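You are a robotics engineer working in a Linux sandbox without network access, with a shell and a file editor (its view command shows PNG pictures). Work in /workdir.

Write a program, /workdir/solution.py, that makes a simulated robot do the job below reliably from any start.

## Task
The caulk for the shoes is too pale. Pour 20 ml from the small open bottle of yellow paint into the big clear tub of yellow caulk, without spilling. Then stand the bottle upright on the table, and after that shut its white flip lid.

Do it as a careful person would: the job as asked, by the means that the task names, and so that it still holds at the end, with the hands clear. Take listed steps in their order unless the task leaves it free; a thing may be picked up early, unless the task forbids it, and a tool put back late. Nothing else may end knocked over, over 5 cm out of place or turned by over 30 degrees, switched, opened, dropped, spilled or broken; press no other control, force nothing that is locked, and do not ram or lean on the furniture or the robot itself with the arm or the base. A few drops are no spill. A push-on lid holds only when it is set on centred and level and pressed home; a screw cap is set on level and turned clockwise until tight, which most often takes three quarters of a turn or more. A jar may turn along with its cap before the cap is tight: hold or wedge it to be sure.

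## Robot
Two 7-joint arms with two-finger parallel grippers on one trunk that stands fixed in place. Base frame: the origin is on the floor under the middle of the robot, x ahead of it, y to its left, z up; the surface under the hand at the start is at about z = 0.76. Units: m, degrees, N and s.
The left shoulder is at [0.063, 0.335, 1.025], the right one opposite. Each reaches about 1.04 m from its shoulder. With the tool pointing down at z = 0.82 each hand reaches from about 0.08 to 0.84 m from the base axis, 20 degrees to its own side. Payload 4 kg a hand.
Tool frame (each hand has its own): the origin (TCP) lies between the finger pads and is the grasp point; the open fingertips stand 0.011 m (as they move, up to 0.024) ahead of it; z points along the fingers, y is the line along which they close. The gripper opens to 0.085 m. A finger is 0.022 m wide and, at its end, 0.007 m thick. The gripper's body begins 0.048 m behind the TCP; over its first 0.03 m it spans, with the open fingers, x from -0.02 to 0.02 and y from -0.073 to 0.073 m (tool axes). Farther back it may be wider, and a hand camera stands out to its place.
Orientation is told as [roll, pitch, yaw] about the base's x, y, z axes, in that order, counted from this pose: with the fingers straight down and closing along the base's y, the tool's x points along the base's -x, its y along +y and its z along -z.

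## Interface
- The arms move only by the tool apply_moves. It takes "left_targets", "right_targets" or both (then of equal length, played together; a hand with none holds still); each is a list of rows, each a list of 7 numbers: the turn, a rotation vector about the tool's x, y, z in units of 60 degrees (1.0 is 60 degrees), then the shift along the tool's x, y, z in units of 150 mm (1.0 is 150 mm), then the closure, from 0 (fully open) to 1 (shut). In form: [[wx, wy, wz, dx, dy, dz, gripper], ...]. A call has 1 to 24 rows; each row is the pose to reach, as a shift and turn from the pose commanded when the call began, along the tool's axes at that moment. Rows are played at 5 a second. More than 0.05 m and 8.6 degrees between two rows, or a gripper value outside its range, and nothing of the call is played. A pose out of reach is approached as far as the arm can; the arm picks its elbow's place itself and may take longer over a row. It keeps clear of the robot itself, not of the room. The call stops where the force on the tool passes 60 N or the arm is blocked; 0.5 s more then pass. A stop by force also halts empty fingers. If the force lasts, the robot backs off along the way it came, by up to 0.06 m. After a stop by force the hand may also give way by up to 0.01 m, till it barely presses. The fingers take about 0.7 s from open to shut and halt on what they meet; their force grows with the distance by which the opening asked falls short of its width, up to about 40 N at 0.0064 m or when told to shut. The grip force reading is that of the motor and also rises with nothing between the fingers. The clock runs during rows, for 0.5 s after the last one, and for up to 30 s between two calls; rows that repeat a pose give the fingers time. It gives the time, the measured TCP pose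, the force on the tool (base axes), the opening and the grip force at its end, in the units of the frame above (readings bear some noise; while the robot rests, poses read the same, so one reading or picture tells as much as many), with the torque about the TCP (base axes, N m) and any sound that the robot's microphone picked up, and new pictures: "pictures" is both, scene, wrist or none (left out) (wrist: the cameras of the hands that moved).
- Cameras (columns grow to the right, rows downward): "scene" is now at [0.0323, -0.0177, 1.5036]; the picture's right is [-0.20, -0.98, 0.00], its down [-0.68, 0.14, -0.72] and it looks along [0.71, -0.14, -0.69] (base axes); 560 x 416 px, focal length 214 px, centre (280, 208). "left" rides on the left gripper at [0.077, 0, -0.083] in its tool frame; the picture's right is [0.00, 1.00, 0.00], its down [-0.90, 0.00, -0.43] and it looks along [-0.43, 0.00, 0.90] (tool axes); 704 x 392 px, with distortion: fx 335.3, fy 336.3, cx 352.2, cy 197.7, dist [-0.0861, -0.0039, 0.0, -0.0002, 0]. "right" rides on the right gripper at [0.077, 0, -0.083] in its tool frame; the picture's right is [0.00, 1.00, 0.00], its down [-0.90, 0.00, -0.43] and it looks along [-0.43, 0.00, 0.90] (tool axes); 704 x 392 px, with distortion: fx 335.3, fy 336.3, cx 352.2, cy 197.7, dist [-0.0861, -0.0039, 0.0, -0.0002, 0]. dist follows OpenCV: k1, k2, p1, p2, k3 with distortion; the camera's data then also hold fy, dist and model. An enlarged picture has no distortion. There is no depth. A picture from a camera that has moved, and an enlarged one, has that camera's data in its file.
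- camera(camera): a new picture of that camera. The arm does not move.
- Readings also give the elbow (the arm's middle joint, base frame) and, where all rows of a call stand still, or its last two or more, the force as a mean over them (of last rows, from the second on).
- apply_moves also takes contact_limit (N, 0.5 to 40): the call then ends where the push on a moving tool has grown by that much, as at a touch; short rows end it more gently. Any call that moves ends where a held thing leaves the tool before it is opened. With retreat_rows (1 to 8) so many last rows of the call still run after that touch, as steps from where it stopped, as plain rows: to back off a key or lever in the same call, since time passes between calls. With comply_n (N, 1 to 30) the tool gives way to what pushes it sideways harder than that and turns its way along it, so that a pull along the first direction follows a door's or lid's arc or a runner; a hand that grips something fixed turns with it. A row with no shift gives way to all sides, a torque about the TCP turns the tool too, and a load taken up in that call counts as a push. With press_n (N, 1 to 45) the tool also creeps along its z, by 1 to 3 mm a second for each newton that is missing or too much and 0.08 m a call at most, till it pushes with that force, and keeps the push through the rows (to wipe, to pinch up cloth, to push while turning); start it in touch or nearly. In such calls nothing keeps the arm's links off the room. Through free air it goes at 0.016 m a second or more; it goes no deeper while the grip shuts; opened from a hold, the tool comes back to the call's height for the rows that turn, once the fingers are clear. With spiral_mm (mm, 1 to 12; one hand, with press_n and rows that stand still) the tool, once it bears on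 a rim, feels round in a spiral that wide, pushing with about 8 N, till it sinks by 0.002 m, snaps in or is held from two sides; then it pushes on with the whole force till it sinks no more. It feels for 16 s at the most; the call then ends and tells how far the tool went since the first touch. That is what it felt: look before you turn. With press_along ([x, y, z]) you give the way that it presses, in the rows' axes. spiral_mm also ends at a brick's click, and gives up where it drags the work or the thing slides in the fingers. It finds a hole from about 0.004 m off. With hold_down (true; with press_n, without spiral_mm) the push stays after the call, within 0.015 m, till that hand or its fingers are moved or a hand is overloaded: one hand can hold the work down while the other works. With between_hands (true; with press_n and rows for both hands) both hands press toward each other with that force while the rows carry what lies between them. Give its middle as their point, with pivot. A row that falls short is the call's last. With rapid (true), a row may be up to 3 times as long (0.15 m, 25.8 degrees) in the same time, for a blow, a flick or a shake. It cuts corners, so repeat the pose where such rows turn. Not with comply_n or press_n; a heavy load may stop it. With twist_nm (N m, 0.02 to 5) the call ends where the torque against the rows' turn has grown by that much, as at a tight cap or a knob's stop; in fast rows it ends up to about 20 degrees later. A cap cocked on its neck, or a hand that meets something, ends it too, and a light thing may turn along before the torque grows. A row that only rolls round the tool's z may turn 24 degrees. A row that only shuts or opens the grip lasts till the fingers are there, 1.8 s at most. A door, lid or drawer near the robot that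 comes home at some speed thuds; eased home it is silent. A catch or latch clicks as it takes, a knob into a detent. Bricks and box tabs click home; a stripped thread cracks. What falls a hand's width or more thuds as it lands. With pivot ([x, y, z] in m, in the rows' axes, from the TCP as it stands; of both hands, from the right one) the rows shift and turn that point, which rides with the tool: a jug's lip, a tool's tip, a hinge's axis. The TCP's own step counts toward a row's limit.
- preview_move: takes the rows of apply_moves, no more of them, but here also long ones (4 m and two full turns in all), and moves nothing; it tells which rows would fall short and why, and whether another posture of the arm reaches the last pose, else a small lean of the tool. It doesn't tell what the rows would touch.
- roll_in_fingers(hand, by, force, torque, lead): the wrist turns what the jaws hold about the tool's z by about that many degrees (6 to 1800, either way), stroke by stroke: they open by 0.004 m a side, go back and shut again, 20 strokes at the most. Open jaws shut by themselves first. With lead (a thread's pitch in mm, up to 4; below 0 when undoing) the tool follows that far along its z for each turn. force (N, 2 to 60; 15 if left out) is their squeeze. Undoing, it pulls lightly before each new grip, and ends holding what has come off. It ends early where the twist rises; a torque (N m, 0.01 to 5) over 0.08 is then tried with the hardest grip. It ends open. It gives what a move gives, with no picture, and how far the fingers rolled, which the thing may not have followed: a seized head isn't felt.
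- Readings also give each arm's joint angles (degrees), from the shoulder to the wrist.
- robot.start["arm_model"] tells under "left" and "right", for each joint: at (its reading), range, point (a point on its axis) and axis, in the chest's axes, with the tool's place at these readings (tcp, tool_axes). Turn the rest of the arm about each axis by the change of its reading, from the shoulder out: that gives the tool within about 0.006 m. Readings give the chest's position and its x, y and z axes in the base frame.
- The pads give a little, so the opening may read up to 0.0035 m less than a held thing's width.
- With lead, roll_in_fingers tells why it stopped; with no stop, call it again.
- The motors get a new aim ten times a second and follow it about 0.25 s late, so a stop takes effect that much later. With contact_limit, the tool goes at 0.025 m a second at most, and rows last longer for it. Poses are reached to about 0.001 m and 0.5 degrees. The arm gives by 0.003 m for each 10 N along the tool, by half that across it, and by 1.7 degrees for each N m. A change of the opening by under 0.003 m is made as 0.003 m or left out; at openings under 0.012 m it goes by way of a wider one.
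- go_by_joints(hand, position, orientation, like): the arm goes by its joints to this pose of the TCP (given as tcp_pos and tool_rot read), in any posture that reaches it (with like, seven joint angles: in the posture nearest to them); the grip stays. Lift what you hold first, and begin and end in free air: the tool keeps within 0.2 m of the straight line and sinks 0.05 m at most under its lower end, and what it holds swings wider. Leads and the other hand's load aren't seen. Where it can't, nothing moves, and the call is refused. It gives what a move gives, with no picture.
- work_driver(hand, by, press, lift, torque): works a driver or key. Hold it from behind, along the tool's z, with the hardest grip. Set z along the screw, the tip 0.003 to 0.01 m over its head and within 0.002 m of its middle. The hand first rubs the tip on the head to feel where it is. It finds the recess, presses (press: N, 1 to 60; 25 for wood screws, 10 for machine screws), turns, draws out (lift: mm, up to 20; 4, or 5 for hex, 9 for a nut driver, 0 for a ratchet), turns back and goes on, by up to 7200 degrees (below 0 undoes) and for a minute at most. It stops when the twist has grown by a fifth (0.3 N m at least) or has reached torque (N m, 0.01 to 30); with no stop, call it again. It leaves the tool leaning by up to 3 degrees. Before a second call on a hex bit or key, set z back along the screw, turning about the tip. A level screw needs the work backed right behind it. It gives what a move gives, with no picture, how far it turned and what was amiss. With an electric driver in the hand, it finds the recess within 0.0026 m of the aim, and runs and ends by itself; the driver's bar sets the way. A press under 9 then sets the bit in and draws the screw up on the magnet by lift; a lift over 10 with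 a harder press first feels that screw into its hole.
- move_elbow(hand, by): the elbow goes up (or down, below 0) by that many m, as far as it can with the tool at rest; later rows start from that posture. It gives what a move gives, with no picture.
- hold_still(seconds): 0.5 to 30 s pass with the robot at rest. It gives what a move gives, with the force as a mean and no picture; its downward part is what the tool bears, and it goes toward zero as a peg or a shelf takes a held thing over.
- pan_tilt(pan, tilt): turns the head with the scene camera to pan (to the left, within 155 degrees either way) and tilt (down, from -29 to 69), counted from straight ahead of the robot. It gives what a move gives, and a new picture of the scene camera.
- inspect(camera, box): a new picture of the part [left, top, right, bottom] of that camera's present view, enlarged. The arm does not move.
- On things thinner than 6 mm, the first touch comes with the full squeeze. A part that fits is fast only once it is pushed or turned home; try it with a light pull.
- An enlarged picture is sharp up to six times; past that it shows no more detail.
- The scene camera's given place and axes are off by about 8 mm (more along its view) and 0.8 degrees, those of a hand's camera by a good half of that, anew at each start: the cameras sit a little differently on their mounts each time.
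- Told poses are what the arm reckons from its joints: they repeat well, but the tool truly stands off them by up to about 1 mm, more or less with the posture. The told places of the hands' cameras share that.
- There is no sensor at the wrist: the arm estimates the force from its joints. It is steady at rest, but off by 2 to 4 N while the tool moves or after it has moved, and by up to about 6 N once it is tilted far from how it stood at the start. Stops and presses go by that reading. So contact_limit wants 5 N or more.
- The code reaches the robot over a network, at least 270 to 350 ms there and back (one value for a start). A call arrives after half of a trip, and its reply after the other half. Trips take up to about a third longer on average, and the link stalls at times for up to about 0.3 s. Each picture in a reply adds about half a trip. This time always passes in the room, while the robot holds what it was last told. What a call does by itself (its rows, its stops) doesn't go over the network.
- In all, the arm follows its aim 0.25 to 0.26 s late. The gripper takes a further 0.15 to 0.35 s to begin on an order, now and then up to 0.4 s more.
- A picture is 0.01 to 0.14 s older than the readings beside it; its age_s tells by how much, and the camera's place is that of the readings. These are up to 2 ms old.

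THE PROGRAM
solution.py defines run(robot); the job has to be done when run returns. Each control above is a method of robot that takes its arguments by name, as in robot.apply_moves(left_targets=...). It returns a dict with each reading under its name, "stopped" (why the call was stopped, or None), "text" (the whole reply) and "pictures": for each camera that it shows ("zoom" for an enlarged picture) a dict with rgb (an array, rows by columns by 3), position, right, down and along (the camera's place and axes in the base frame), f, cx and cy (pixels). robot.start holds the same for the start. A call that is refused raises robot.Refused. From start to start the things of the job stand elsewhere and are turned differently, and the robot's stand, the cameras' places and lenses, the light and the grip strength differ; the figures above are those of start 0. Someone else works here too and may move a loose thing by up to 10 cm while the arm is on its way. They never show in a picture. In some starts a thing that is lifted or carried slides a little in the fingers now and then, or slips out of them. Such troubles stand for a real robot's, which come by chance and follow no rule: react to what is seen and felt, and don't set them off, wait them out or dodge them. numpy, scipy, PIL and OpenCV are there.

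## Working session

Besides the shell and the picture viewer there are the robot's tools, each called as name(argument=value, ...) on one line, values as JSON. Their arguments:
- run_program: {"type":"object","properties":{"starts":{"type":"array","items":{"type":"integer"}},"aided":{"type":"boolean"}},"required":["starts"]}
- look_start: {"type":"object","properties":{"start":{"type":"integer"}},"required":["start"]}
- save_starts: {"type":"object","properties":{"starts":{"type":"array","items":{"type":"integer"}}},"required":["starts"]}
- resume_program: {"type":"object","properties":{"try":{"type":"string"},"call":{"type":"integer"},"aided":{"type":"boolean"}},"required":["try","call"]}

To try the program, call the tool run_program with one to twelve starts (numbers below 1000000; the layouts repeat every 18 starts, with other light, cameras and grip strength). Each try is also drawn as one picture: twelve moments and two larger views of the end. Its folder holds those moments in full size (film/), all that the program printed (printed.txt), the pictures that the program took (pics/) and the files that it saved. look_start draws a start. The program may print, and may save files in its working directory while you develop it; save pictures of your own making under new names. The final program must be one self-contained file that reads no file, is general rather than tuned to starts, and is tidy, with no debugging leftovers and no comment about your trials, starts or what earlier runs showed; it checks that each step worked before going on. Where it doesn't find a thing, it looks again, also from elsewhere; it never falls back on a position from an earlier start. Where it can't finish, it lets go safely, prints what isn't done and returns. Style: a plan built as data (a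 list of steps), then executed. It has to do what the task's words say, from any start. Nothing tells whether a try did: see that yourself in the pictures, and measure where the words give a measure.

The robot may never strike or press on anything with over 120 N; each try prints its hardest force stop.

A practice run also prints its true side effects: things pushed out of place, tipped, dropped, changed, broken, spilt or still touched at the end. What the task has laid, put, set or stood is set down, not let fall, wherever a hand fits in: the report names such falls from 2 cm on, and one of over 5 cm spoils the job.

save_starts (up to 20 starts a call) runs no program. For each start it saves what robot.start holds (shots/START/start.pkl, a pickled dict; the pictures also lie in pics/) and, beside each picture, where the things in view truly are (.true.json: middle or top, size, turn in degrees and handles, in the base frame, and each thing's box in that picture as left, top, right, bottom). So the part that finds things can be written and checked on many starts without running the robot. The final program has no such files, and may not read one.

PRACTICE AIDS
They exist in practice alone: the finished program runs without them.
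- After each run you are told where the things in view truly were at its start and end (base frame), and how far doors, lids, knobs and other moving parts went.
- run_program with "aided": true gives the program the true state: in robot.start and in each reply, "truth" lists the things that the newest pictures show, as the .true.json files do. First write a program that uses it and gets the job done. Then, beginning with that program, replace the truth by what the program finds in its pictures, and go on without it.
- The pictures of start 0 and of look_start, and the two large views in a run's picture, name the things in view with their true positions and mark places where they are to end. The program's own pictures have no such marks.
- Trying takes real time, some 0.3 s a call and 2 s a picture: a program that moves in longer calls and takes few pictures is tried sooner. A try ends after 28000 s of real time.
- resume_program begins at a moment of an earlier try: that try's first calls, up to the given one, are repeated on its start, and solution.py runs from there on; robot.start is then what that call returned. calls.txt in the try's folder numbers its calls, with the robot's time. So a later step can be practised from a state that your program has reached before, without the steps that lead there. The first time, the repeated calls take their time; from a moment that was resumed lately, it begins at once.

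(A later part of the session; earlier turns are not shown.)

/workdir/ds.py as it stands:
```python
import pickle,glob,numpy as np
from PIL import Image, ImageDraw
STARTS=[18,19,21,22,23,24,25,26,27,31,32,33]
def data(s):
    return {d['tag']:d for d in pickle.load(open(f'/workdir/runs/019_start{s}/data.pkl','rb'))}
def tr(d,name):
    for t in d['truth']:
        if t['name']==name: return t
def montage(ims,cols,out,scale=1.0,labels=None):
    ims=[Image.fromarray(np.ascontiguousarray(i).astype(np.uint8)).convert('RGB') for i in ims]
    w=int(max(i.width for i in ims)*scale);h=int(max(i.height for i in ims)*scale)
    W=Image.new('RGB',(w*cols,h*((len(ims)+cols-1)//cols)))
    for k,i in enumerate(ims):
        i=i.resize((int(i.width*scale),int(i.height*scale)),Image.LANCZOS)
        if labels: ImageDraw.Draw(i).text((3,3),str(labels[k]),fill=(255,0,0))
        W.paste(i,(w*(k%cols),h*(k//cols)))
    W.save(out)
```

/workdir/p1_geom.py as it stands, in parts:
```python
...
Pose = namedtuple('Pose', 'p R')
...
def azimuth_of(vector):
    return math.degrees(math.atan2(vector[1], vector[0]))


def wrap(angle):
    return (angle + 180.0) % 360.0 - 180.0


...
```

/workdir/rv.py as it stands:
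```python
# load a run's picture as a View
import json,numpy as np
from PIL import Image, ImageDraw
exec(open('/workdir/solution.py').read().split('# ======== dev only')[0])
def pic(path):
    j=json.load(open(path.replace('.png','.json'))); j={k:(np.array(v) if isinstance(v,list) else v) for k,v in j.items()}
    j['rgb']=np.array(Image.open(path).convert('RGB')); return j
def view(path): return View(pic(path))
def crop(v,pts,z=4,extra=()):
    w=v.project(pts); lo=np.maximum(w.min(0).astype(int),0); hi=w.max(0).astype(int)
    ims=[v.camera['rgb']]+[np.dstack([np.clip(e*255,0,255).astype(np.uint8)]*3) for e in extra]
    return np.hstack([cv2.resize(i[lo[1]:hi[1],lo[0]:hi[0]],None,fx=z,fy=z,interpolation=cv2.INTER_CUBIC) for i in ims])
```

run_program(starts=[29,28,54,48,67,53,56,63,64,66,68,69], aided=true)

```text
start 29: the program ran to its end; ended at 187 s after 112 calls; force stops 0; side effects: none; picture: runs/030_start29/film.png
truly, at the start (base frame, m): paint bottle middle [0.763, 0.01, 0.811], turned 39.0 degrees; ice cream tub middle [0.449, -0.146, 0.828], turned -180.0 degrees; craft table top [0.76, -0.075, 0.76], turned -90.0 degrees; flip lid middle [0.747, 0.03, 0.872], turned to 128.0 degrees (shut 0.0, open 150.0); gun trigger middle [0.693, 0.265, 0.779], turned to -0.0 degrees (shut 0.0, open 42.0); release tab middle [0.693, 0.339, 0.789], turned to -0.0 degrees (shut 0.0, open 10.0)
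truly, at the end (base frame, m): paint bottle middle [0.76, 0.0, 0.811], turned 25.0 degrees; ice cream tub middle [0.449, -0.146, 0.828], turned -180.0 degrees; craft table top [0.76, -0.075, 0.76], turned -90.0 degrees; flip lid middle [0.749, 0.024, 0.873], turned to 127.2 degrees (shut 0.0, open 150.0); clear square lid middle [0.91, 0.03, 0.763], turned -68.0 degrees; plastic spoon middle [0.933, 0.075, 0.766], turned -20.0 degrees; half-used caulk cartridge middle [0.834, 0.205, 0.788], turned -44.0 degrees; caulked platform shoe middle [0.841, -0.237, 0.866], turned -66.0 degrees; jar cap middle [1.017, -0.052, 0.825], turned -88.0 degrees; square bead jar middle [1.017, -0.052, 0.794], turned -88.0 degrees; caulking gun middle [0.751, 0.235, 0.782], turned -43.0 degrees; shoe strap middle [0.845, -0.246, 0.892], turned to -58.0 degrees (shut -58.0, open 70.0); gun trigger middle [0.693, 0.265, 0.779], turned to -0.0 degrees (shut 0.0, open 42.0); plastic spatula middle [0.67, -0.283, 0.764], turned 27.0 degrees; plunger rod middle [0.712, 0.323, 0.789], slid to 0.1072 (shut 0.0, open 0.2); release tab middle [0.693, 0.339, 0.789], turned to -0.0 degrees (shut 0.0, open 10.0)
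truly, parts that move: flip lid turns from 0 (shut) to 150 (open) degrees: 128 at the start, 127.1 to 128 on the way, 127.2 at the end; gun trigger turns from 0 (shut) to 42 (open) degrees: -0 at the start, -0 to -0 on the way, -0 at the end; release tab turns from 0 (shut) to 10 (open) degrees: -0 at the start, -0 to -0 on the way, -0 at the end; shoe strap turns from -58 (shut) to 70 (open) degrees: -58 at the start, -58 to -58 on the way, -58 at the end; plunger rod slides from 0 (shut) to 200 (open) mm: 107.2 at the start, 107.2 to 107.2 on the way, 107.2 at the end

start 28: the program ran to its end; ended at 204 s after 117 calls; force stops 0; side effects: none; picture: runs/030_start28/film.png
truly, at the start (base frame, m): paint bottle middle [0.767, -0.042, 0.811], turned 55.0 degrees; ice cream tub middle [0.322, -0.081, 0.828], turned 46.0 degrees; craft table top [0.66, -0.025, 0.76], turned -90.0 degrees; flip lid middle [0.746, -0.027, 0.872], turned to 128.0 degrees (shut 0.0, open 150.0)
truly, at the end (base frame, m): paint bottle middle [0.773, -0.04, 0.811], turned 60.0 degrees; ice cream tub middle [0.322, -0.081, 0.828], turned 46.0 degrees; craft table top [0.66, -0.025, 0.76], turned -90.0 degrees; flip lid middle [0.751, -0.027, 0.872], turned to 128.1 degrees (shut 0.0, open 150.0); clear square lid middle [0.81, 0.08, 0.763], turned -68.0 degrees; caulked platform shoe middle [0.741, -0.187, 0.866], turned -66.0 degrees; jar cap middle [0.917, -0.002, 0.825], turned -88.0 degrees; square bead jar middle [0.917, -0.002, 0.794], turned -88.0 degrees; shoe strap middle [0.745, -0.196, 0.892], turned to -58.0 degrees (shut -58.0, open 70.0); plastic spoon middle [0.833, 0.125, 0.766], turned -20.0 degrees; plastic spatula middle [0.57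, -0.233, 0.764], turned 27.0 degrees; glitter platform shoe middle [0.977, -0.325, 0.866], turned -167.0 degrees; shoe strap middle [0.967, -0.327, 0.892], turned to -58.0 degrees (shut -58.0, open 70.0); caulking gun middle [0.651, 0.285, 0.782], turned -43.0 degrees; gun trigger middle [0.593, 0.315, 0.779], turned to -0.0 degrees (shut 0.0, open 42.0); painter's tape strip middle [0.586, -0.552, 0.772], turned -86.0 degrees
truly, parts that move: flip lid turns from 0 (shut) to 150 (open) degrees: 128 at the start, 128 to 128.1 on the way, 128.1 at the end; shoe strap turns from -58 (shut) to 70 (open) degrees: -58 at the start, -58 to -58 on the way, -58 at the end; plunger rod slides from 0 (shut) to 200 (open) mm: 107.2 at the start, 107.2 to 107.2 on the way, 107.2 at the end; release tab turns from 0 (shut) to 10 (open) degrees: -0 at the start, -0 to -0 on the way, -0 at the end; gun trigger turns from 0 (shut) to 42 (open) degrees: -0 at the start, -0 to -0 on the way, -0 at the end; shoe strap turns from -58 (shut) to 70 (open) degrees: -58 at the start, -58 to -58 on the way, -58 at the end; shoe strap turns from -58 (shut) to 70 (open) degrees: -58 at the start, -58 to -58 on the way, -58 at the end

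start 54: the program ran to its end; ended at 206 s after 136 calls; force stops 0; side effects: none; picture: runs/030_start54/film.png
truly, at the start (base frame, m): paint bottle middle [0.724, 0.074, 0.811], turned 16.0 degrees; ice cream tub middle [0.473, -0.16, 0.828], turned 104.0 degrees; craft table top [0.76, -0.025, 0.76], turned -90.0 degrees; flip lid middle [0.717, 0.099, 0.872], turned to 128.0 degrees (shut 0.0, open 150.0)
truly, at the end (base frame, m): paint bottle middle [0.721, 0.063, 0.811], turned 12.0 degrees; ice cream tub middle [0.473, -0.16, 0.828], turned 104.0 degrees; craft table top [0.76, -0.025, 0.76], turned -90.0 degrees; flip lid middle [0.716, 0.089, 0.872], turned to 128.1 degrees (shut 0.0, open 150.0); clear square lid middle [0.91, 0.08, 0.763], turned -68.0 degrees; half-used caulk cartridge middle [0.834, 0.255, 0.788], turned -44.0 degrees; plastic spoon middle [0.933, 0.125, 0.766], turned -20.0 degrees; caulking gun middle [0.751, 0.285, 0.782], turned -43.0 degrees; gun trigger middle [0.693, 0.315, 0.779], turned to -0.0 degrees (shut 0.0, open 42.0); caulked platform shoe middle [0.841, -0.187, 0.866], turned -66.0 degrees; shoe strap middle [0.845, -0.196, 0.892], turned to -58.0 degrees (shut -58.0, open 70.0); jar cap middle [1.017, -0.002, 0.825], turned -88.0 degrees; square bead jar middle [1.017, -0.002, 0.794], turned -88.0 degrees; plunger rod middle [0.712, 0.373, 0.789], slid to 0.1072 (shut 0.0, open 0.2); plastic spatula middle [0.67, -0.233, 0.764], turned 27.0 degrees; foil dish middle [0.92, 0.408, 0.773], turned -90.0 degrees
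truly, parts that move: flip lid turns from 0 (shut) to 150 (open) degrees: 128 at the start, 128 to 128.1 on the way, 128.1 at the end; shoe strap turns from -58 (shut) to 70 (open) degrees: -58 at the start, -58 to -58 on the way, -58 at the end; release tab turns from 0 (shut) to 10 (open) degrees: -0 at the start, -0 to -0 on the way, -0 at the end; plunger rod slides from 0 (shut) to 200 (open) mm: 107.2 at the start, 107.2 to 107.2 on the way, 107.2 at the end; gun trigger turns from 0 (shut) to 42 (open) degrees: -0 at the start, -0 to -0 on the way, -0 at the end

start 48: the program ran to its end; ended at 232 s after 176 calls; force stops 0; side effects: none; picture: runs/030_start48/film.png
truly, at the start (base frame, m): paint bottle middle [0.765, -0.063, 0.811], turned 11.0 degrees; ice cream tub middle [0.432, -0.073, 0.828], turned 85.0 degrees; craft table top [0.71, -0.075, 0.76], turned -90.0 degrees; flip lid middle [0.76, -0.038, 0.872], turned to 128.0 degrees (shut 0.0, open 150.0); gun trigger middle [0.643, 0.265, 0.779], turned to -0.0 degrees (shut 0.0, open 42.0); caulking gun middle [0.701, 0.235, 0.782], turned -43.0 degrees
truly, at the end (base frame, m): paint bottle middle [0.766, -0.063, 0.811], turned 12.0 degrees; ice cream tub middle [0.432, -0.073, 0.828], turned 85.0 degrees; craft table top [0.71, -0.075, 0.76], turned -90.0 degrees; flip lid middle [0.761, -0.038, 0.872], turned to 128.1 degrees (shut 0.0, open 150.0); clear square lid middle [0.86, 0.03, 0.763], turned -68.0 degrees; caulked platform shoe middle [0.791, -0.237, 0.866], turned -66.0 degrees; plastic spoon middle [0.883, 0.075, 0.766], turned -20.0 degrees; shoe strap middle [0.795, -0.246, 0.892], turned to -58.0 degrees (shut -58.0, open 70.0); jar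 cap middle [0.967, -0.052, 0.825], turned -88.0 degrees; square bead jar middle [0.967, -0.052, 0.794], turned -88.0 degrees; half-used caulk cartridge middle [0.784, 0.205, 0.788], turned -44.0 degrees; plastic spatula middle [0.62, -0.283, 0.764], turned 27.0 degrees; caulking gun middle [0.701, 0.235, 0.782], turned -43.0 degrees; gun trigger middle [0.643, 0.265, 0.779], turned to -0.0 degrees (shut 0.0, open 42.0); plunger rod middle [0.662, 0.323, 0.789], slid to 0.1072 (shut 0.0, open 0.2); shoe strap middle [1.017, -0.377, 0.892], turned to -58.0 degrees (shut -58.0, open 70.0)
truly, parts that move: flip lid turns from 0 (shut) to 150 (open) degrees: 128 at the start, 128 to 128.1 on the way, 128.1 at the end; gun trigger turns from 0 (shut) to 42 (open) degrees: -0 at the start, -0 to -0 on the way, -0 at the end; shoe strap turns from -58 (shut) to 70 (open) degrees: -58 at the start, -58 to -58 on the way, -58 at the end; release tab turns from 0 (shut) to 10 (open) degrees: -0 at the start, -0 to -0 on the way, -0 at the end; plunger rod slides from 0 (shut) to 200 (open) mm: 107.2 at the start, 107.2 to 107.2 on the way, 107.2 at the end; shoe strap turns from -58 (shut) to 70 (open) degrees: -58 at the start, -58 to -58 on the way, -58 at the end; shoe strap turns from -58 (shut) to 70 (open) degrees: -58 at the start, -58 to -58 on the way, -58 at the end

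start 67: the program ran to its end; ended at 198 s after 155 calls; force stops 0; side effects: none; picture: runs/030_start67/film.png
truly, at the start (base frame, m): paint bottle middle [0.8, -0.006, 0.811], turned 101.0 degrees; ice cream tub middle [0.474, 0.075, 0.828], turned -75.0 degrees; craft table top [0.76, -0.025, 0.76], turned -90.0 degrees; flip lid middle [0.775, -0.011, 0.872], turned to 128.0 degrees (shut 0.0, open 150.0)
truly, at the end (base frame, m): paint bottle middle [0.799, -0.009, 0.811], turned 102.0 degrees; ice cream tub middle [0.474, 0.075, 0.828], turned -75.0 degrees; craft table top [0.76, -0.025, 0.76], turned -90.0 degrees; flip lid middle [0.774, -0.015, 0.872], turned to 128.1 degrees (shut 0.0, open 150.0); clear square lid middle [0.91, 0.08, 0.763], turned -68.0 degrees; caulked platform shoe middle [0.841, -0.187, 0.866], turned -66.0 degrees; shoe strap middle [0.845, -0.196, 0.892], turned to -58.0 degrees (shut -58.0, open 70.0); plastic spoon middle [0.933, 0.125, 0.766], turned -19.0 degrees; jar cap middle [1.017, -0.001, 0.825], turned -88.0 degrees; square bead jar middle [1.017, -0.001, 0.794], turned -88.0 degrees; plastic spatula middle [0.67, -0.233, 0.764], turned 27.0 degrees; half-used caulk cartridge middle [0.834, 0.255, 0.788], turned -43.0 degrees; caulking gun middle [0.751, 0.285, 0.782], turned -43.0 degrees; gun trigger middle [0.693, 0.315, 0.779], turned to -0.0 degrees (shut 0.0, open 42.0); plunger rod middle [0.712, 0.373, 0.789], slid to 0.1072 (shut 0.0, open 0.2); shoe strap middle [1.067, -0.327, 0.892], turned to -58.0 degrees (shut -58.0, open 70.0)
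truly, parts that move: flip lid turns from 0 (shut) to 150 (open) degrees: 128 at the start, 128 to 128.1 on the way, 128.1 at the end; shoe strap turns from -58 (shut) to 70 (open) degrees: -58 at the start, -58 to -58 on the way, -58 at the end; release tab turns from 0 (shut) to 10 (open) degrees: -0 at the start, -0 to -0 on the way, -0 at the end; plunger rod slides from 0 (shut) to 200 (open) mm: 107.2 at the start, 107.2 to 107.2 on the way, 107.2 at the end; gun trigger turns from 0 (shut) to 42 (open) degrees: -0 at the start, -0 to -0 on the way, -0 at the end; shoe strap turns from -58 (shut) to 70 (open) degrees: -58 at the start, -58 to -58 on the way, -58 at the end; shoe strap turns from -58 (shut) to 70 (open) degrees: -58 at the start, -58 to -58 on the way, -58 at the end

start 53: the program ran to its end; ended at 231 s after 176 calls; force stops 0; side effects: none; picture: runs/030_start53/film.png
truly, at the start (base frame, m): paint bottle middle [0.677, -0.058, 0.811], turned -42.0 degrees; ice cream tub middle [0.476, -0.075, 0.828], turned 148.0 degrees; craft table top [0.71, -0.075, 0.76], turned -90.0 degrees; flip lid middle [0.694, -0.039, 0.872], turned to 128.0 degrees (shut 0.0, open 150.0); gun trigger middle [0.643, 0.265, 0.779], turned to -0.0 degrees (shut 0.0, open 42.0); caulking gun middle [0.701, 0.235, 0.782], turned -43.0 degrees; release tab middle [0.643, 0.339, 0.789], turned to -0.0 degrees (shut 0.0, open 10.0); plunger rod middle [0.662, 0.323, 0.789], slid to 0.1072 (shut 0.0, open 0.2)
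truly, at the end (base frame, m): paint bottle middle [0.686, -0.057, 0.811], turned -40.0 degrees; ice cream tub middle [0.476, -0.075, 0.828], turned 148.0 degrees; craft table top [0.71, -0.075, 0.76], turned -90.0 degrees; flip lid middle [0.702, -0.037, 0.872], turned to 128.1 degrees (shut 0.0, open 150.0); clear square lid middle [0.86, 0.03, 0.763], turned -68.0 degrees; caulked platform shoe middle [0.791, -0.237, 0.866], turned -66.0 degrees; shoe strap middle [0.795, -0.246, 0.892], turned to -58.0 degrees (shut -58.0, open 70.0); plastic spatula middle [0.62, -0.283, 0.764], turned 27.0 degrees; plastic spoon middle [0.883, 0.075, 0.766], turned -19.0 degrees; jar cap middle [0.967, -0.051, 0.825], turned -88.0 degrees; half-used caulk cartridge middle [0.784, 0.205, 0.788], turned -43.0 degrees; square bead jar middle [0.967, -0.051, 0.794], turned -88.0 degrees; caulking gun middle [0.701, 0.235, 0.782], turned -43.0 degrees; gun trigger middle [0.643, 0.265, 0.779], turned to -0.0 degrees (shut 0.0, open 42.0); plunger rod middle [0.662, 0.323, 0.789], slid to 0.1072 (shut 0.0, open 0.2)
truly, parts that move: flip lid turns from 0 (shut) to 150 (open) degrees: 128 at the start, 128 to 128.1 on the way, 128.1 at the end; gun trigger turns from 0 (shut) to 42 (open) degrees: -0 at the start, -0 to -0 on the way, -0 at the end; release tab turns from 0 (shut) to 10 (open) degrees: -0 at the start, -0 to -0 on the way, -0 at the end; plunger rod slides from 0 (shut) to 200 (open) mm: 107.2 at the start, 107.2 to 107.2 on the way, 107.2 at the end; shoe strap turns from -58 (shut) to 70 (open) degrees: -58 at the start, -58 to -58 on the way, -58 at the end

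start 56: the program ran to its end; ended at 129 s after 61 calls; force stops 0; side effects: none; picture: runs/030_start56/film.png
truly, at the start (base frame, m): paint bottle middle [0.813, -0.089, 0.811], turned 132.0 degrees; ice cream tub middle [0.454, -0.108, 0.828], turned -139.0 degrees; craft table top [0.71, -0.075, 0.76], turned -90.0 degrees; flip lid middle [0.794, -0.107, 0.872], turned to 128.0 degrees (shut 0.0, open 150.0)
truly, at the end (base frame, m): paint bottle middle [0.817, -0.089, 0.811], turned 134.0 degrees; ice cream tub middle [0.454, -0.108, 0.828], turned -139.0 degrees; craft table top [0.71, -0.075, 0.76], turned -90.0 degrees; flip lid middle [0.798, -0.107, 0.872], turned to 128.1 degrees (shut 0.0, open 150.0); clear square lid middle [0.86, 0.03, 0.763], turned -68.0 degrees; caulked platform shoe middle [0.791, -0.237, 0.866], turned -66.0 degrees; jar cap middle [0.967, -0.052, 0.825], turned -88.0 degrees; square bead jar middle [0.967, -0.052, 0.794], turned -88.0 degrees; shoe strap middle [0.795, -0.246, 0.892], turned to -58.0 degrees (shut -58.0, open 70.0); plastic spoon middle [0.883, 0.075, 0.766], turned -20.0 degrees; plastic spatula middle [0.62, -0.283, 0.764], turned 27.0 degrees; glitter platform shoe middle [1.027, -0.375, 0.866], turned -167.0 degrees; shoe strap middle [1.017, -0.377, 0.892], turned to -58.0 degrees (shut -58.0, open 70.0); caulking gun middle [0.701, 0.235, 0.782], turned -43.0 degrees; gun trigger middle [0.643, 0.265, 0.779], turned to -0.0 degrees (shut 0.0, open 42.0); plunger rod middle [0.662, 0.323, 0.789], slid to 0.1072 (shut 0.0, open 0.2)
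truly, parts that move: flip lid turns from 0 (shut) to 150 (open) degrees: 128 at the start, 128 to 128.1 on the way, 128.1 at the end; shoe strap turns from -58 (shut) to 70 (open) degrees: -58 at the start, -58 to -58 on the way, -58 at the end; release tab turns from 0 (shut) to 10 (open) degrees: -0 at the start, -0 to -0 on the way, -0 at the end; plunger rod slides from 0 (shut) to 200 (open) mm: 107.2 at the start, 107.2 to 107.2 on the way, 107.2 at the end; gun trigger turns from 0 (shut) to 42 (open) degrees: -0 at the start, -0 to -0 on the way, -0 at the end; shoe strap turns from -58 (shut) to 70 (open) degrees: -58 at the start, -58 to -58 on the way, -58 at the end; shoe strap turns from -58 (shut) to 70 (open) degrees: -58 at the start, -58 to -58 on the way, -58 at the end

start 63: the program ran to its end; ended at 172 s after 99 calls; force stops 0; side effects: none; picture: runs/030_start63/film.png
truly, at the start (base frame, m): paint bottle middle [0.627, -0.084, 0.811], turned -6.0 degrees; ice cream tub middle [0.361, -0.121, 0.828], turned 126.0 degrees; craft table top [0.71, -0.125, 0.76], turned -90.0 degrees; flip lid middle [0.63, -0.058, 0.872], turned to 128.0 degrees (shut 0.0, open 150.0); gun trigger middle [0.643, 0.215, 0.779], turned to -0.0 degrees (shut 0.0, open 42.0); caulking gun middle [0.701, 0.185, 0.782], turned -43.0 degrees; release tab middle [0.643, 0.289, 0.789], turned to -0.0 degrees (shut 0.0, open 10.0); plunger rod middle [0.662, 0.273, 0.789], slid to 0.1072 (shut 0.0, open 0.2)
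truly, at the end (base frame, m): paint bottle middle [0.634, -0.09, 0.811], turned -8.0 degrees; ice cream tub middle [0.361, -0.121, 0.828], turned 126.0 degrees; craft table top [0.71, -0.125, 0.76], turned -90.0 degrees; flip lid middle [0.637, -0.064, 0.872], turned to 128.1 degrees (shut 0.0, open 150.0); clear square lid middle [0.86, -0.02, 0.763], turned -68.0 degrees; caulked platform shoe middle [0.791, -0.287, 0.866], turned -66.0 degrees; plastic spatula middle [0.62, -0.333, 0.764], turned 27.0 degrees; shoe strap middle [0.795, -0.296, 0.892], turned to -58.0 degrees (shut -58.0, open 70.0); half-used caulk cartridge middle [0.784, 0.155, 0.788], turned -44.0 degrees; plastic spoon middle [0.883, 0.025, 0.766], turned -20.0 degrees; gun trigger middle [0.643, 0.215, 0.779], turned to -0.0 degrees (shut 0.0, open 42.0); caulking gun middle [0.701, 0.185, 0.782], turned -43.0 degrees; jar cap middle [0.967, -0.102, 0.825], turned -88.0 degrees; square bead jar middle [0.967, -0.102, 0.794], turned -88.0 degrees; plunger rod middle [0.662, 0.273, 0.789], slid to 0.1072 (shut 0.0, open 0.2); release tab middle [0.643, 0.289, 0.789], turned to -0.0 degrees (shut 0.0, open 10.0)
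truly, parts that move: flip lid turns from 0 (shut) to 150 (open) degrees: 128 at the start, 128 to 128.1 on the way, 128.1 at the end; gun trigger turns from 0 (shut) to 42 (open) degrees: -0 at the start, -0 to -0 on the way, -0 at the end; release tab turns from 0 (shut) to 10 (open) degrees: -0 at the start, -0 to -0 on the way, -0 at the end; plunger rod slides from 0 (shut) to 200 (open) mm: 107.2 at the start, 107.2 to 107.2 on the way, 107.2 at the end; shoe strap turns from -58 (shut) to 70 (open) degrees: -58 at the start, -58 to -58 on the way, -58 at the end

start 64: the program ran to its end; ended at 188 s after 133 calls; force stops 0; side effects: none; picture: runs/030_start64/film.png
truly, at the start (base frame, m): paint bottle middle [0.767, -0.042, 0.811], turned 55.0 degrees; ice cream tub middle [0.322, -0.081, 0.828], turned 46.0 degrees; craft table top [0.66, -0.025, 0.76], turned -90.0 degrees; flip lid middle [0.746, -0.027, 0.872], turned to 128.0 degrees (shut 0.0, open 150.0); gun trigger middle [0.593, 0.315, 0.779], turned to -0.0 degrees (shut 0.0, open 42.0); caulking gun middle [0.651, 0.285, 0.782], turned -43.0 degrees; plastic spatula middle [0.57, -0.233, 0.764], turned 27.0 degrees; plunger rod middle [0.612, 0.373, 0.789], slid to 0.1072 (shut 0.0, open 0.2); release tab middle [0.593, 0.389, 0.789], turned to -0.0 degrees (shut 0.0, open 10.0); half-used caulk cartridge middle [0.734, 0.255, 0.788], turned -43.0 degrees; shoe strap middle [0.745, -0.196, 0.892], turned to -58.0 degrees (shut -58.0, open 70.0)
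truly, at the end (base frame, m): paint bottle middle [0.774, -0.038, 0.811], turned 57.0 degrees; ice cream tub middle [0.322, -0.081, 0.828], turned 46.0 degrees; craft table top [0.66, -0.025, 0.76], turned -90.0 degrees; flip lid middle [0.752, -0.024, 0.872], turned to 128.1 degrees (shut 0.0, open 150.0); clear square lid middle [0.81, 0.08, 0.763], turned -68.0 degrees; jar cap middle [0.917, -0.001, 0.825], turned -88.0 degrees; caulked platform shoe middle [0.741, -0.187, 0.866], turned -66.0 degrees; square bead jar middle [0.917, -0.001, 0.794], turned -88.0 degrees; shoe strap middle [0.745, -0.196, 0.892], turned to -58.0 degrees (shut -58.0, open 70.0); plastic spoon middle [0.833, 0.125, 0.766], turned -19.0 degrees; plastic spatula middle [0.57, -0.233, 0.764], turned 27.0 degrees; glitter platform shoe middle [0.977, -0.325, 0.866], turned -167.0 degrees; shoe strap middle [0.967, -0.327, 0.892], turned to -58.0 degrees (shut -58.0, open 70.0); caulking gun middle [0.651, 0.285, 0.782], turned -43.0 degrees; gun trigger middle [0.593, 0.315, 0.779], turned to -0.0 degrees (shut 0.0, open 42.0); plunger rod middle [0.612, 0.373, 0.789], slid to 0.1072 (shut 0.0, open 0.2)
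truly, parts that move: flip lid turns from 0 (shut) to 150 (open) degrees: 128 at the start, 128 to 128.1 on the way, 128.1 at the end; gun trigger turns from 0 (shut) to 42 (open) degrees: -0 at the start, -0 to -0 on the way, -0 at the end; plunger rod slides from 0 (shut) to 200 (open) mm: 107.2 at the start, 107.2 to 107.2 on the way, 107.2 at the end; release tab turns from 0 (shut) to 10 (open) degrees: -0 at the start, -0 to -0 on the way, -0 at the end; shoe strap turns from -58 (shut) to 70 (open) degrees: -58 at the start, -58 to -58 on the way, -58 at the end; shoe strap turns from -58 (shut) to 70 (open) degrees: -58 at the start, -58 to -58 on the way, -58 at the end; shoe strap turns from -58 (shut) to 70 (open) degrees: -58 at the start, -58 to -58 on the way, -58 at the end

start 66: the program ran to its end; ended at 184 s after 99 calls; force stops 0; side effects: none; picture: runs/030_start66/film.png
truly, at the start (base frame, m): paint bottle middle [0.765, -0.063, 0.811], turned 11.0 degrees; ice cream tub middle [0.432, -0.073, 0.828], turned 86.0 degrees; craft table top [0.71, -0.075, 0.76], turned -90.0 degrees; flip lid middle [0.76, -0.038, 0.872], turned to 128.0 degrees (shut 0.0, open 150.0)
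truly, at the end (base frame, m): paint bottle middle [0.771, -0.069, 0.811], turned 12.0 degrees; ice cream tub middle [0.432, -0.073, 0.828], turned 86.0 degrees; craft table top [0.71, -0.075, 0.76], turned -90.0 degrees; flip lid middle [0.766, -0.044, 0.872], turned to 128.1 degrees (shut 0.0, open 150.0); clear square lid middle [0.86, 0.03, 0.763], turned -68.0 degrees; caulked platform shoe middle [0.791, -0.237, 0.866], turned -66.0 degrees; plastic spoon middle [0.883, 0.075, 0.766], turned -19.0 degrees; shoe strap middle [0.795, -0.246, 0.892], turned to -58.0 degrees (shut -58.0, open 70.0); jar cap middle [0.967, -0.051, 0.825], turned -88.0 degrees; square bead jar middle [0.967, -0.051, 0.794], turned -88.0 degrees; half-used caulk cartridge middle [0.784, 0.205, 0.788], turned -43.0 degrees; plastic spatula middle [0.62, -0.283, 0.764], turned 27.0 degrees; caulking gun middle [0.701, 0.235, 0.782], turned -43.0 degrees; gun trigger middle [0.643, 0.265, 0.779], turned to -0.0 degrees (shut 0.0, open 42.0); plunger rod middle [0.662, 0.323, 0.789], slid to 0.1072 (shut 0.0, open 0.2); shoe strap middle [1.017, -0.377, 0.892], turned to -58.0 degrees (shut -58.0, open 70.0)
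truly, parts that move: flip lid turns from 0 (shut) to 150 (open) degrees: 128 at the start, 128 to 128.1 on the way, 128.1 at the end; shoe strap turns from -58 (shut) to 70 (open) degrees: -58 at the start, -58 to -58 on the way, -58 at the end; release tab turns from 0 (shut) to 10 (open) degrees: -0 at the start, -0 to -0 on the way, -0 at the end; plunger rod slides from 0 (shut) to 200 (open) mm: 107.2 at the start, 107.2 to 107.2 on the way, 107.2 at the end; gun trigger turns from 0 (shut) to 42 (open) degrees: -0 at the start, -0 to -0 on the way, -0 at the end; shoe strap turns from -58 (shut) to 70 (open) degrees: -58 at the start, -58 to -58 on the way, -58 at the end; shoe strap turns from -58 (shut) to 70 (open) degrees: -58 at the start, -58 to -58 on the way, -58 at the end

start 68: the program ran to its end; ended at 209 s after 151 calls; force stops 0; side effects: none; picture: runs/030_start68/film.png
truly, at the start (base frame, m): paint bottle middle [0.514, 0.009, 0.811], turned 0.0 degrees; ice cream tub middle [0.328, -0.094, 0.828], turned -43.0 degrees; craft table top [0.66, -0.075, 0.76], turned -90.0 degrees; flip lid middle [0.514, 0.035, 0.872], turned to 128.0 degrees (shut 0.0, open 150.0); gun trigger middle [0.593, 0.265, 0.779], turned to -0.0 degrees (shut 0.0, open 42.0); caulking gun middle [0.651, 0.235, 0.782], turned -43.0 degrees; plunger rod middle [0.612, 0.323, 0.789], slid to 0.1072 (shut 0.0, open 0.2); release tab middle [0.593, 0.339, 0.789], turned to -0.0 degrees (shut 0.0, open 10.0); plastic spatula middle [0.57, -0.283, 0.764], turned 27.0 degrees; shoe strap middle [0.745, -0.246, 0.892], turned to -58.0 degrees (shut -58.0, open 70.0); half-used caulk cartridge middle [0.734, 0.205, 0.788], turned -44.0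 degrees
truly, at the end (base frame, m): paint bottle middle [0.518, 0.011, 0.811], turned 0.0 degrees; ice cream tub middle [0.328, -0.094, 0.828], turned -43.0 degrees; craft table top [0.66, -0.075, 0.76], turned -90.0 degrees; flip lid middle [0.519, 0.037, 0.872], turned to 128.1 degrees (shut 0.0, open 150.0); gun trigger middle [0.593, 0.265, 0.779], turned to -0.0 degrees (shut 0.0, open 42.0); caulking gun middle [0.651, 0.235, 0.782], turned -43.0 degrees; half-used caulk cartridge middle [0.734, 0.205, 0.788], turned -44.0 degrees; clear square lid middle [0.81, 0.03, 0.763], turned -68.0 degrees; plastic spatula middle [0.57, -0.283, 0.764], turned 27.0 degrees; shoe strap middle [0.745, -0.246, 0.892], turned to -58.0 degrees (shut -58.0, open 70.0); caulked platform shoe middle [0.741, -0.237, 0.866], turned -66.0 degrees; plunger rod middle [0.612, 0.323, 0.789], slid to 0.1072 (shut 0.0, open 0.2); plastic spoon middle [0.833, 0.075, 0.766], turned -20.0 degrees; release tab middle [0.593, 0.339, 0.789], turned to -0.0 degrees (shut 0.0, open 10.0); jar cap middle [0.917, -0.052, 0.825], turned -88.0 degrees; square bead jar middle [0.917, -0.052, 0.794], turned -88.0 degrees
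truly, parts that move: flip lid turns from 0 (shut) to 150 (open) degrees: 128 at the start, 128 to 128.1 on the way, 128.1 at the end; gun trigger turns from 0 (shut) to 42 (open) degrees: -0 at the start, -0 to -0 on the way, -0 at the end; plunger rod slides from 0 (shut) to 200 (open) mm: 107.2 at the start, 107.2 to 107.2 on the way, 107.2 at the end; release tab turns from 0 (shut) to 10 (open) degrees: -0 at the start, -0 to -0 on the way, -0 at the end; shoe strap turns from -58 (shut) to 70 (open) degrees: -58 at the start, -58 to -58 on the way, -58 at the end

start 69: the program ran to its end; ended at 110 s after 66 calls; force stops 0; side effects: none; picture: runs/030_start69/film.png
truly, at the start (base frame, m): paint bottle middle [0.685, 0.011, 0.811], turned 141.0 degrees; ice cream tub middle [0.544, -0.055, 0.828], turned 13.0 degrees; flip lid middle [0.669, -0.009, 0.872], turned to 128.0 degrees (shut 0.0, open 150.0); gun trigger middle [0.643, 0.265, 0.779], turned to -0.0 degrees (shut 0.0, open 42.0); release tab middle [0.643, 0.339, 0.789], turned to -0.0 degrees (shut 0.0, open 10.0); caulking gun middle [0.701, 0.235, 0.782], turned -43.0 degrees; plunger rod middle [0.662, 0.323, 0.789], slid to 0.1072 (shut 0.0, open 0.2)
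truly, at the end (base frame, m): paint bottle middle [0.689, 0.011, 0.811], turned 141.0 degrees; ice cream tub middle [0.544, -0.055, 0.828], turned 13.0 degrees; craft table top [0.71, -0.075, 0.76], turned -90.0 degrees; flip lid middle [0.673, -0.01, 0.872], turned to 128.1 degrees (shut 0.0, open 150.0); clear square lid middle [0.86, 0.03, 0.763], turned -68.0 degrees; half-used caulk cartridge middle [0.784, 0.205, 0.788], turned -44.0 degrees; plastic spoon middle [0.883, 0.075, 0.766], turned -20.0 degrees; caulking gun middle [0.701, 0.235, 0.782], turned -43.0 degrees; caulked platform shoe middle [0.791, -0.237, 0.866], turned -66.0 degrees; gun trigger middle [0.643, 0.265, 0.779], turned to -0.0 degrees (shut 0.0, open 42.0); jar cap middle [0.967, -0.052, 0.825], turned -88.0 degrees; square bead jar middle [0.967, -0.052, 0.794], turned -88.0 degrees; shoe strap middle [0.795, -0.246, 0.892], turned to -58.0 degrees (shut -58.0, open 70.0); plastic spatula middle [0.62, -0.283, 0.764], turned 27.0 degrees; plunger rod middle [0.662, 0.323, 0.789], slid to 0.1072 (shut 0.0, open 0.2); release tab middle [0.643, 0.339, 0.789], turned to -0.0 degrees (shut 0.0, open 10.0)
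truly, parts that move: flip lid turns from 0 (shut) to 150 (open) degrees: 128 at the start, 128 to 128.1 on the way, 128.1 at the end; gun trigger turns from 0 (shut) to 42 (open) degrees: -0 at the start, -0 to -0 on the way, -0 at the end; release tab turns from 0 (shut) to 10 (open) degrees: -0 at the start, -0 to -0 on the way, -0 at the end; plunger rod slides from 0 (shut) to 200 (open) mm: 107.2 at the start, 107.2 to 107.2 on the way, 107.2 at the end; shoe strap turns from -58 (shut) to 70 (open) degrees: -58 at the start, -58 to -58 on the way, -58 at the end
```

```bash
cd /workdir && cat > d30.py <<'EOF'
from rv import *
import pickle,glob
from ds import montage,tr
def load():
    out=[]
    for f in sorted(glob.glob('/workdir/runs/030_start*/data.pkl')):
        s=int(f.split('start')[1].split('/')[0])
        for i,d in enumerate(pickle.load(open(f,'rb'))):
            b=tr(d,'paint bottle')
            if b is None: continue
            d.update(s=s,i=i,B=np.array(b['centre']),h=wrap(b['yaw']+90),tilt=b['tilt'],tool=Pose(*d['tool']))
            d['rel']=wrap(d['h']-azimuth_of(d['tool'].R[:,2])-180)   # 0: hinge faces the camera
            out.append(d)
    return out
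if __name__=='__main__':
    D=load(); print(len(D))
    A=sorted([d for d in D if d['tag']=='at'],key=lambda d:d['rel']); print(len(A))
    montage([d['pic']['rgb'][40:360,230:480] for d in A],10,'/tmp/m.png',0.64,[f"{d['s']}/{d['i']} {d['rel']:.0f}" for d in A])
EOF
python3 d30.py
```

```text
324
54
```

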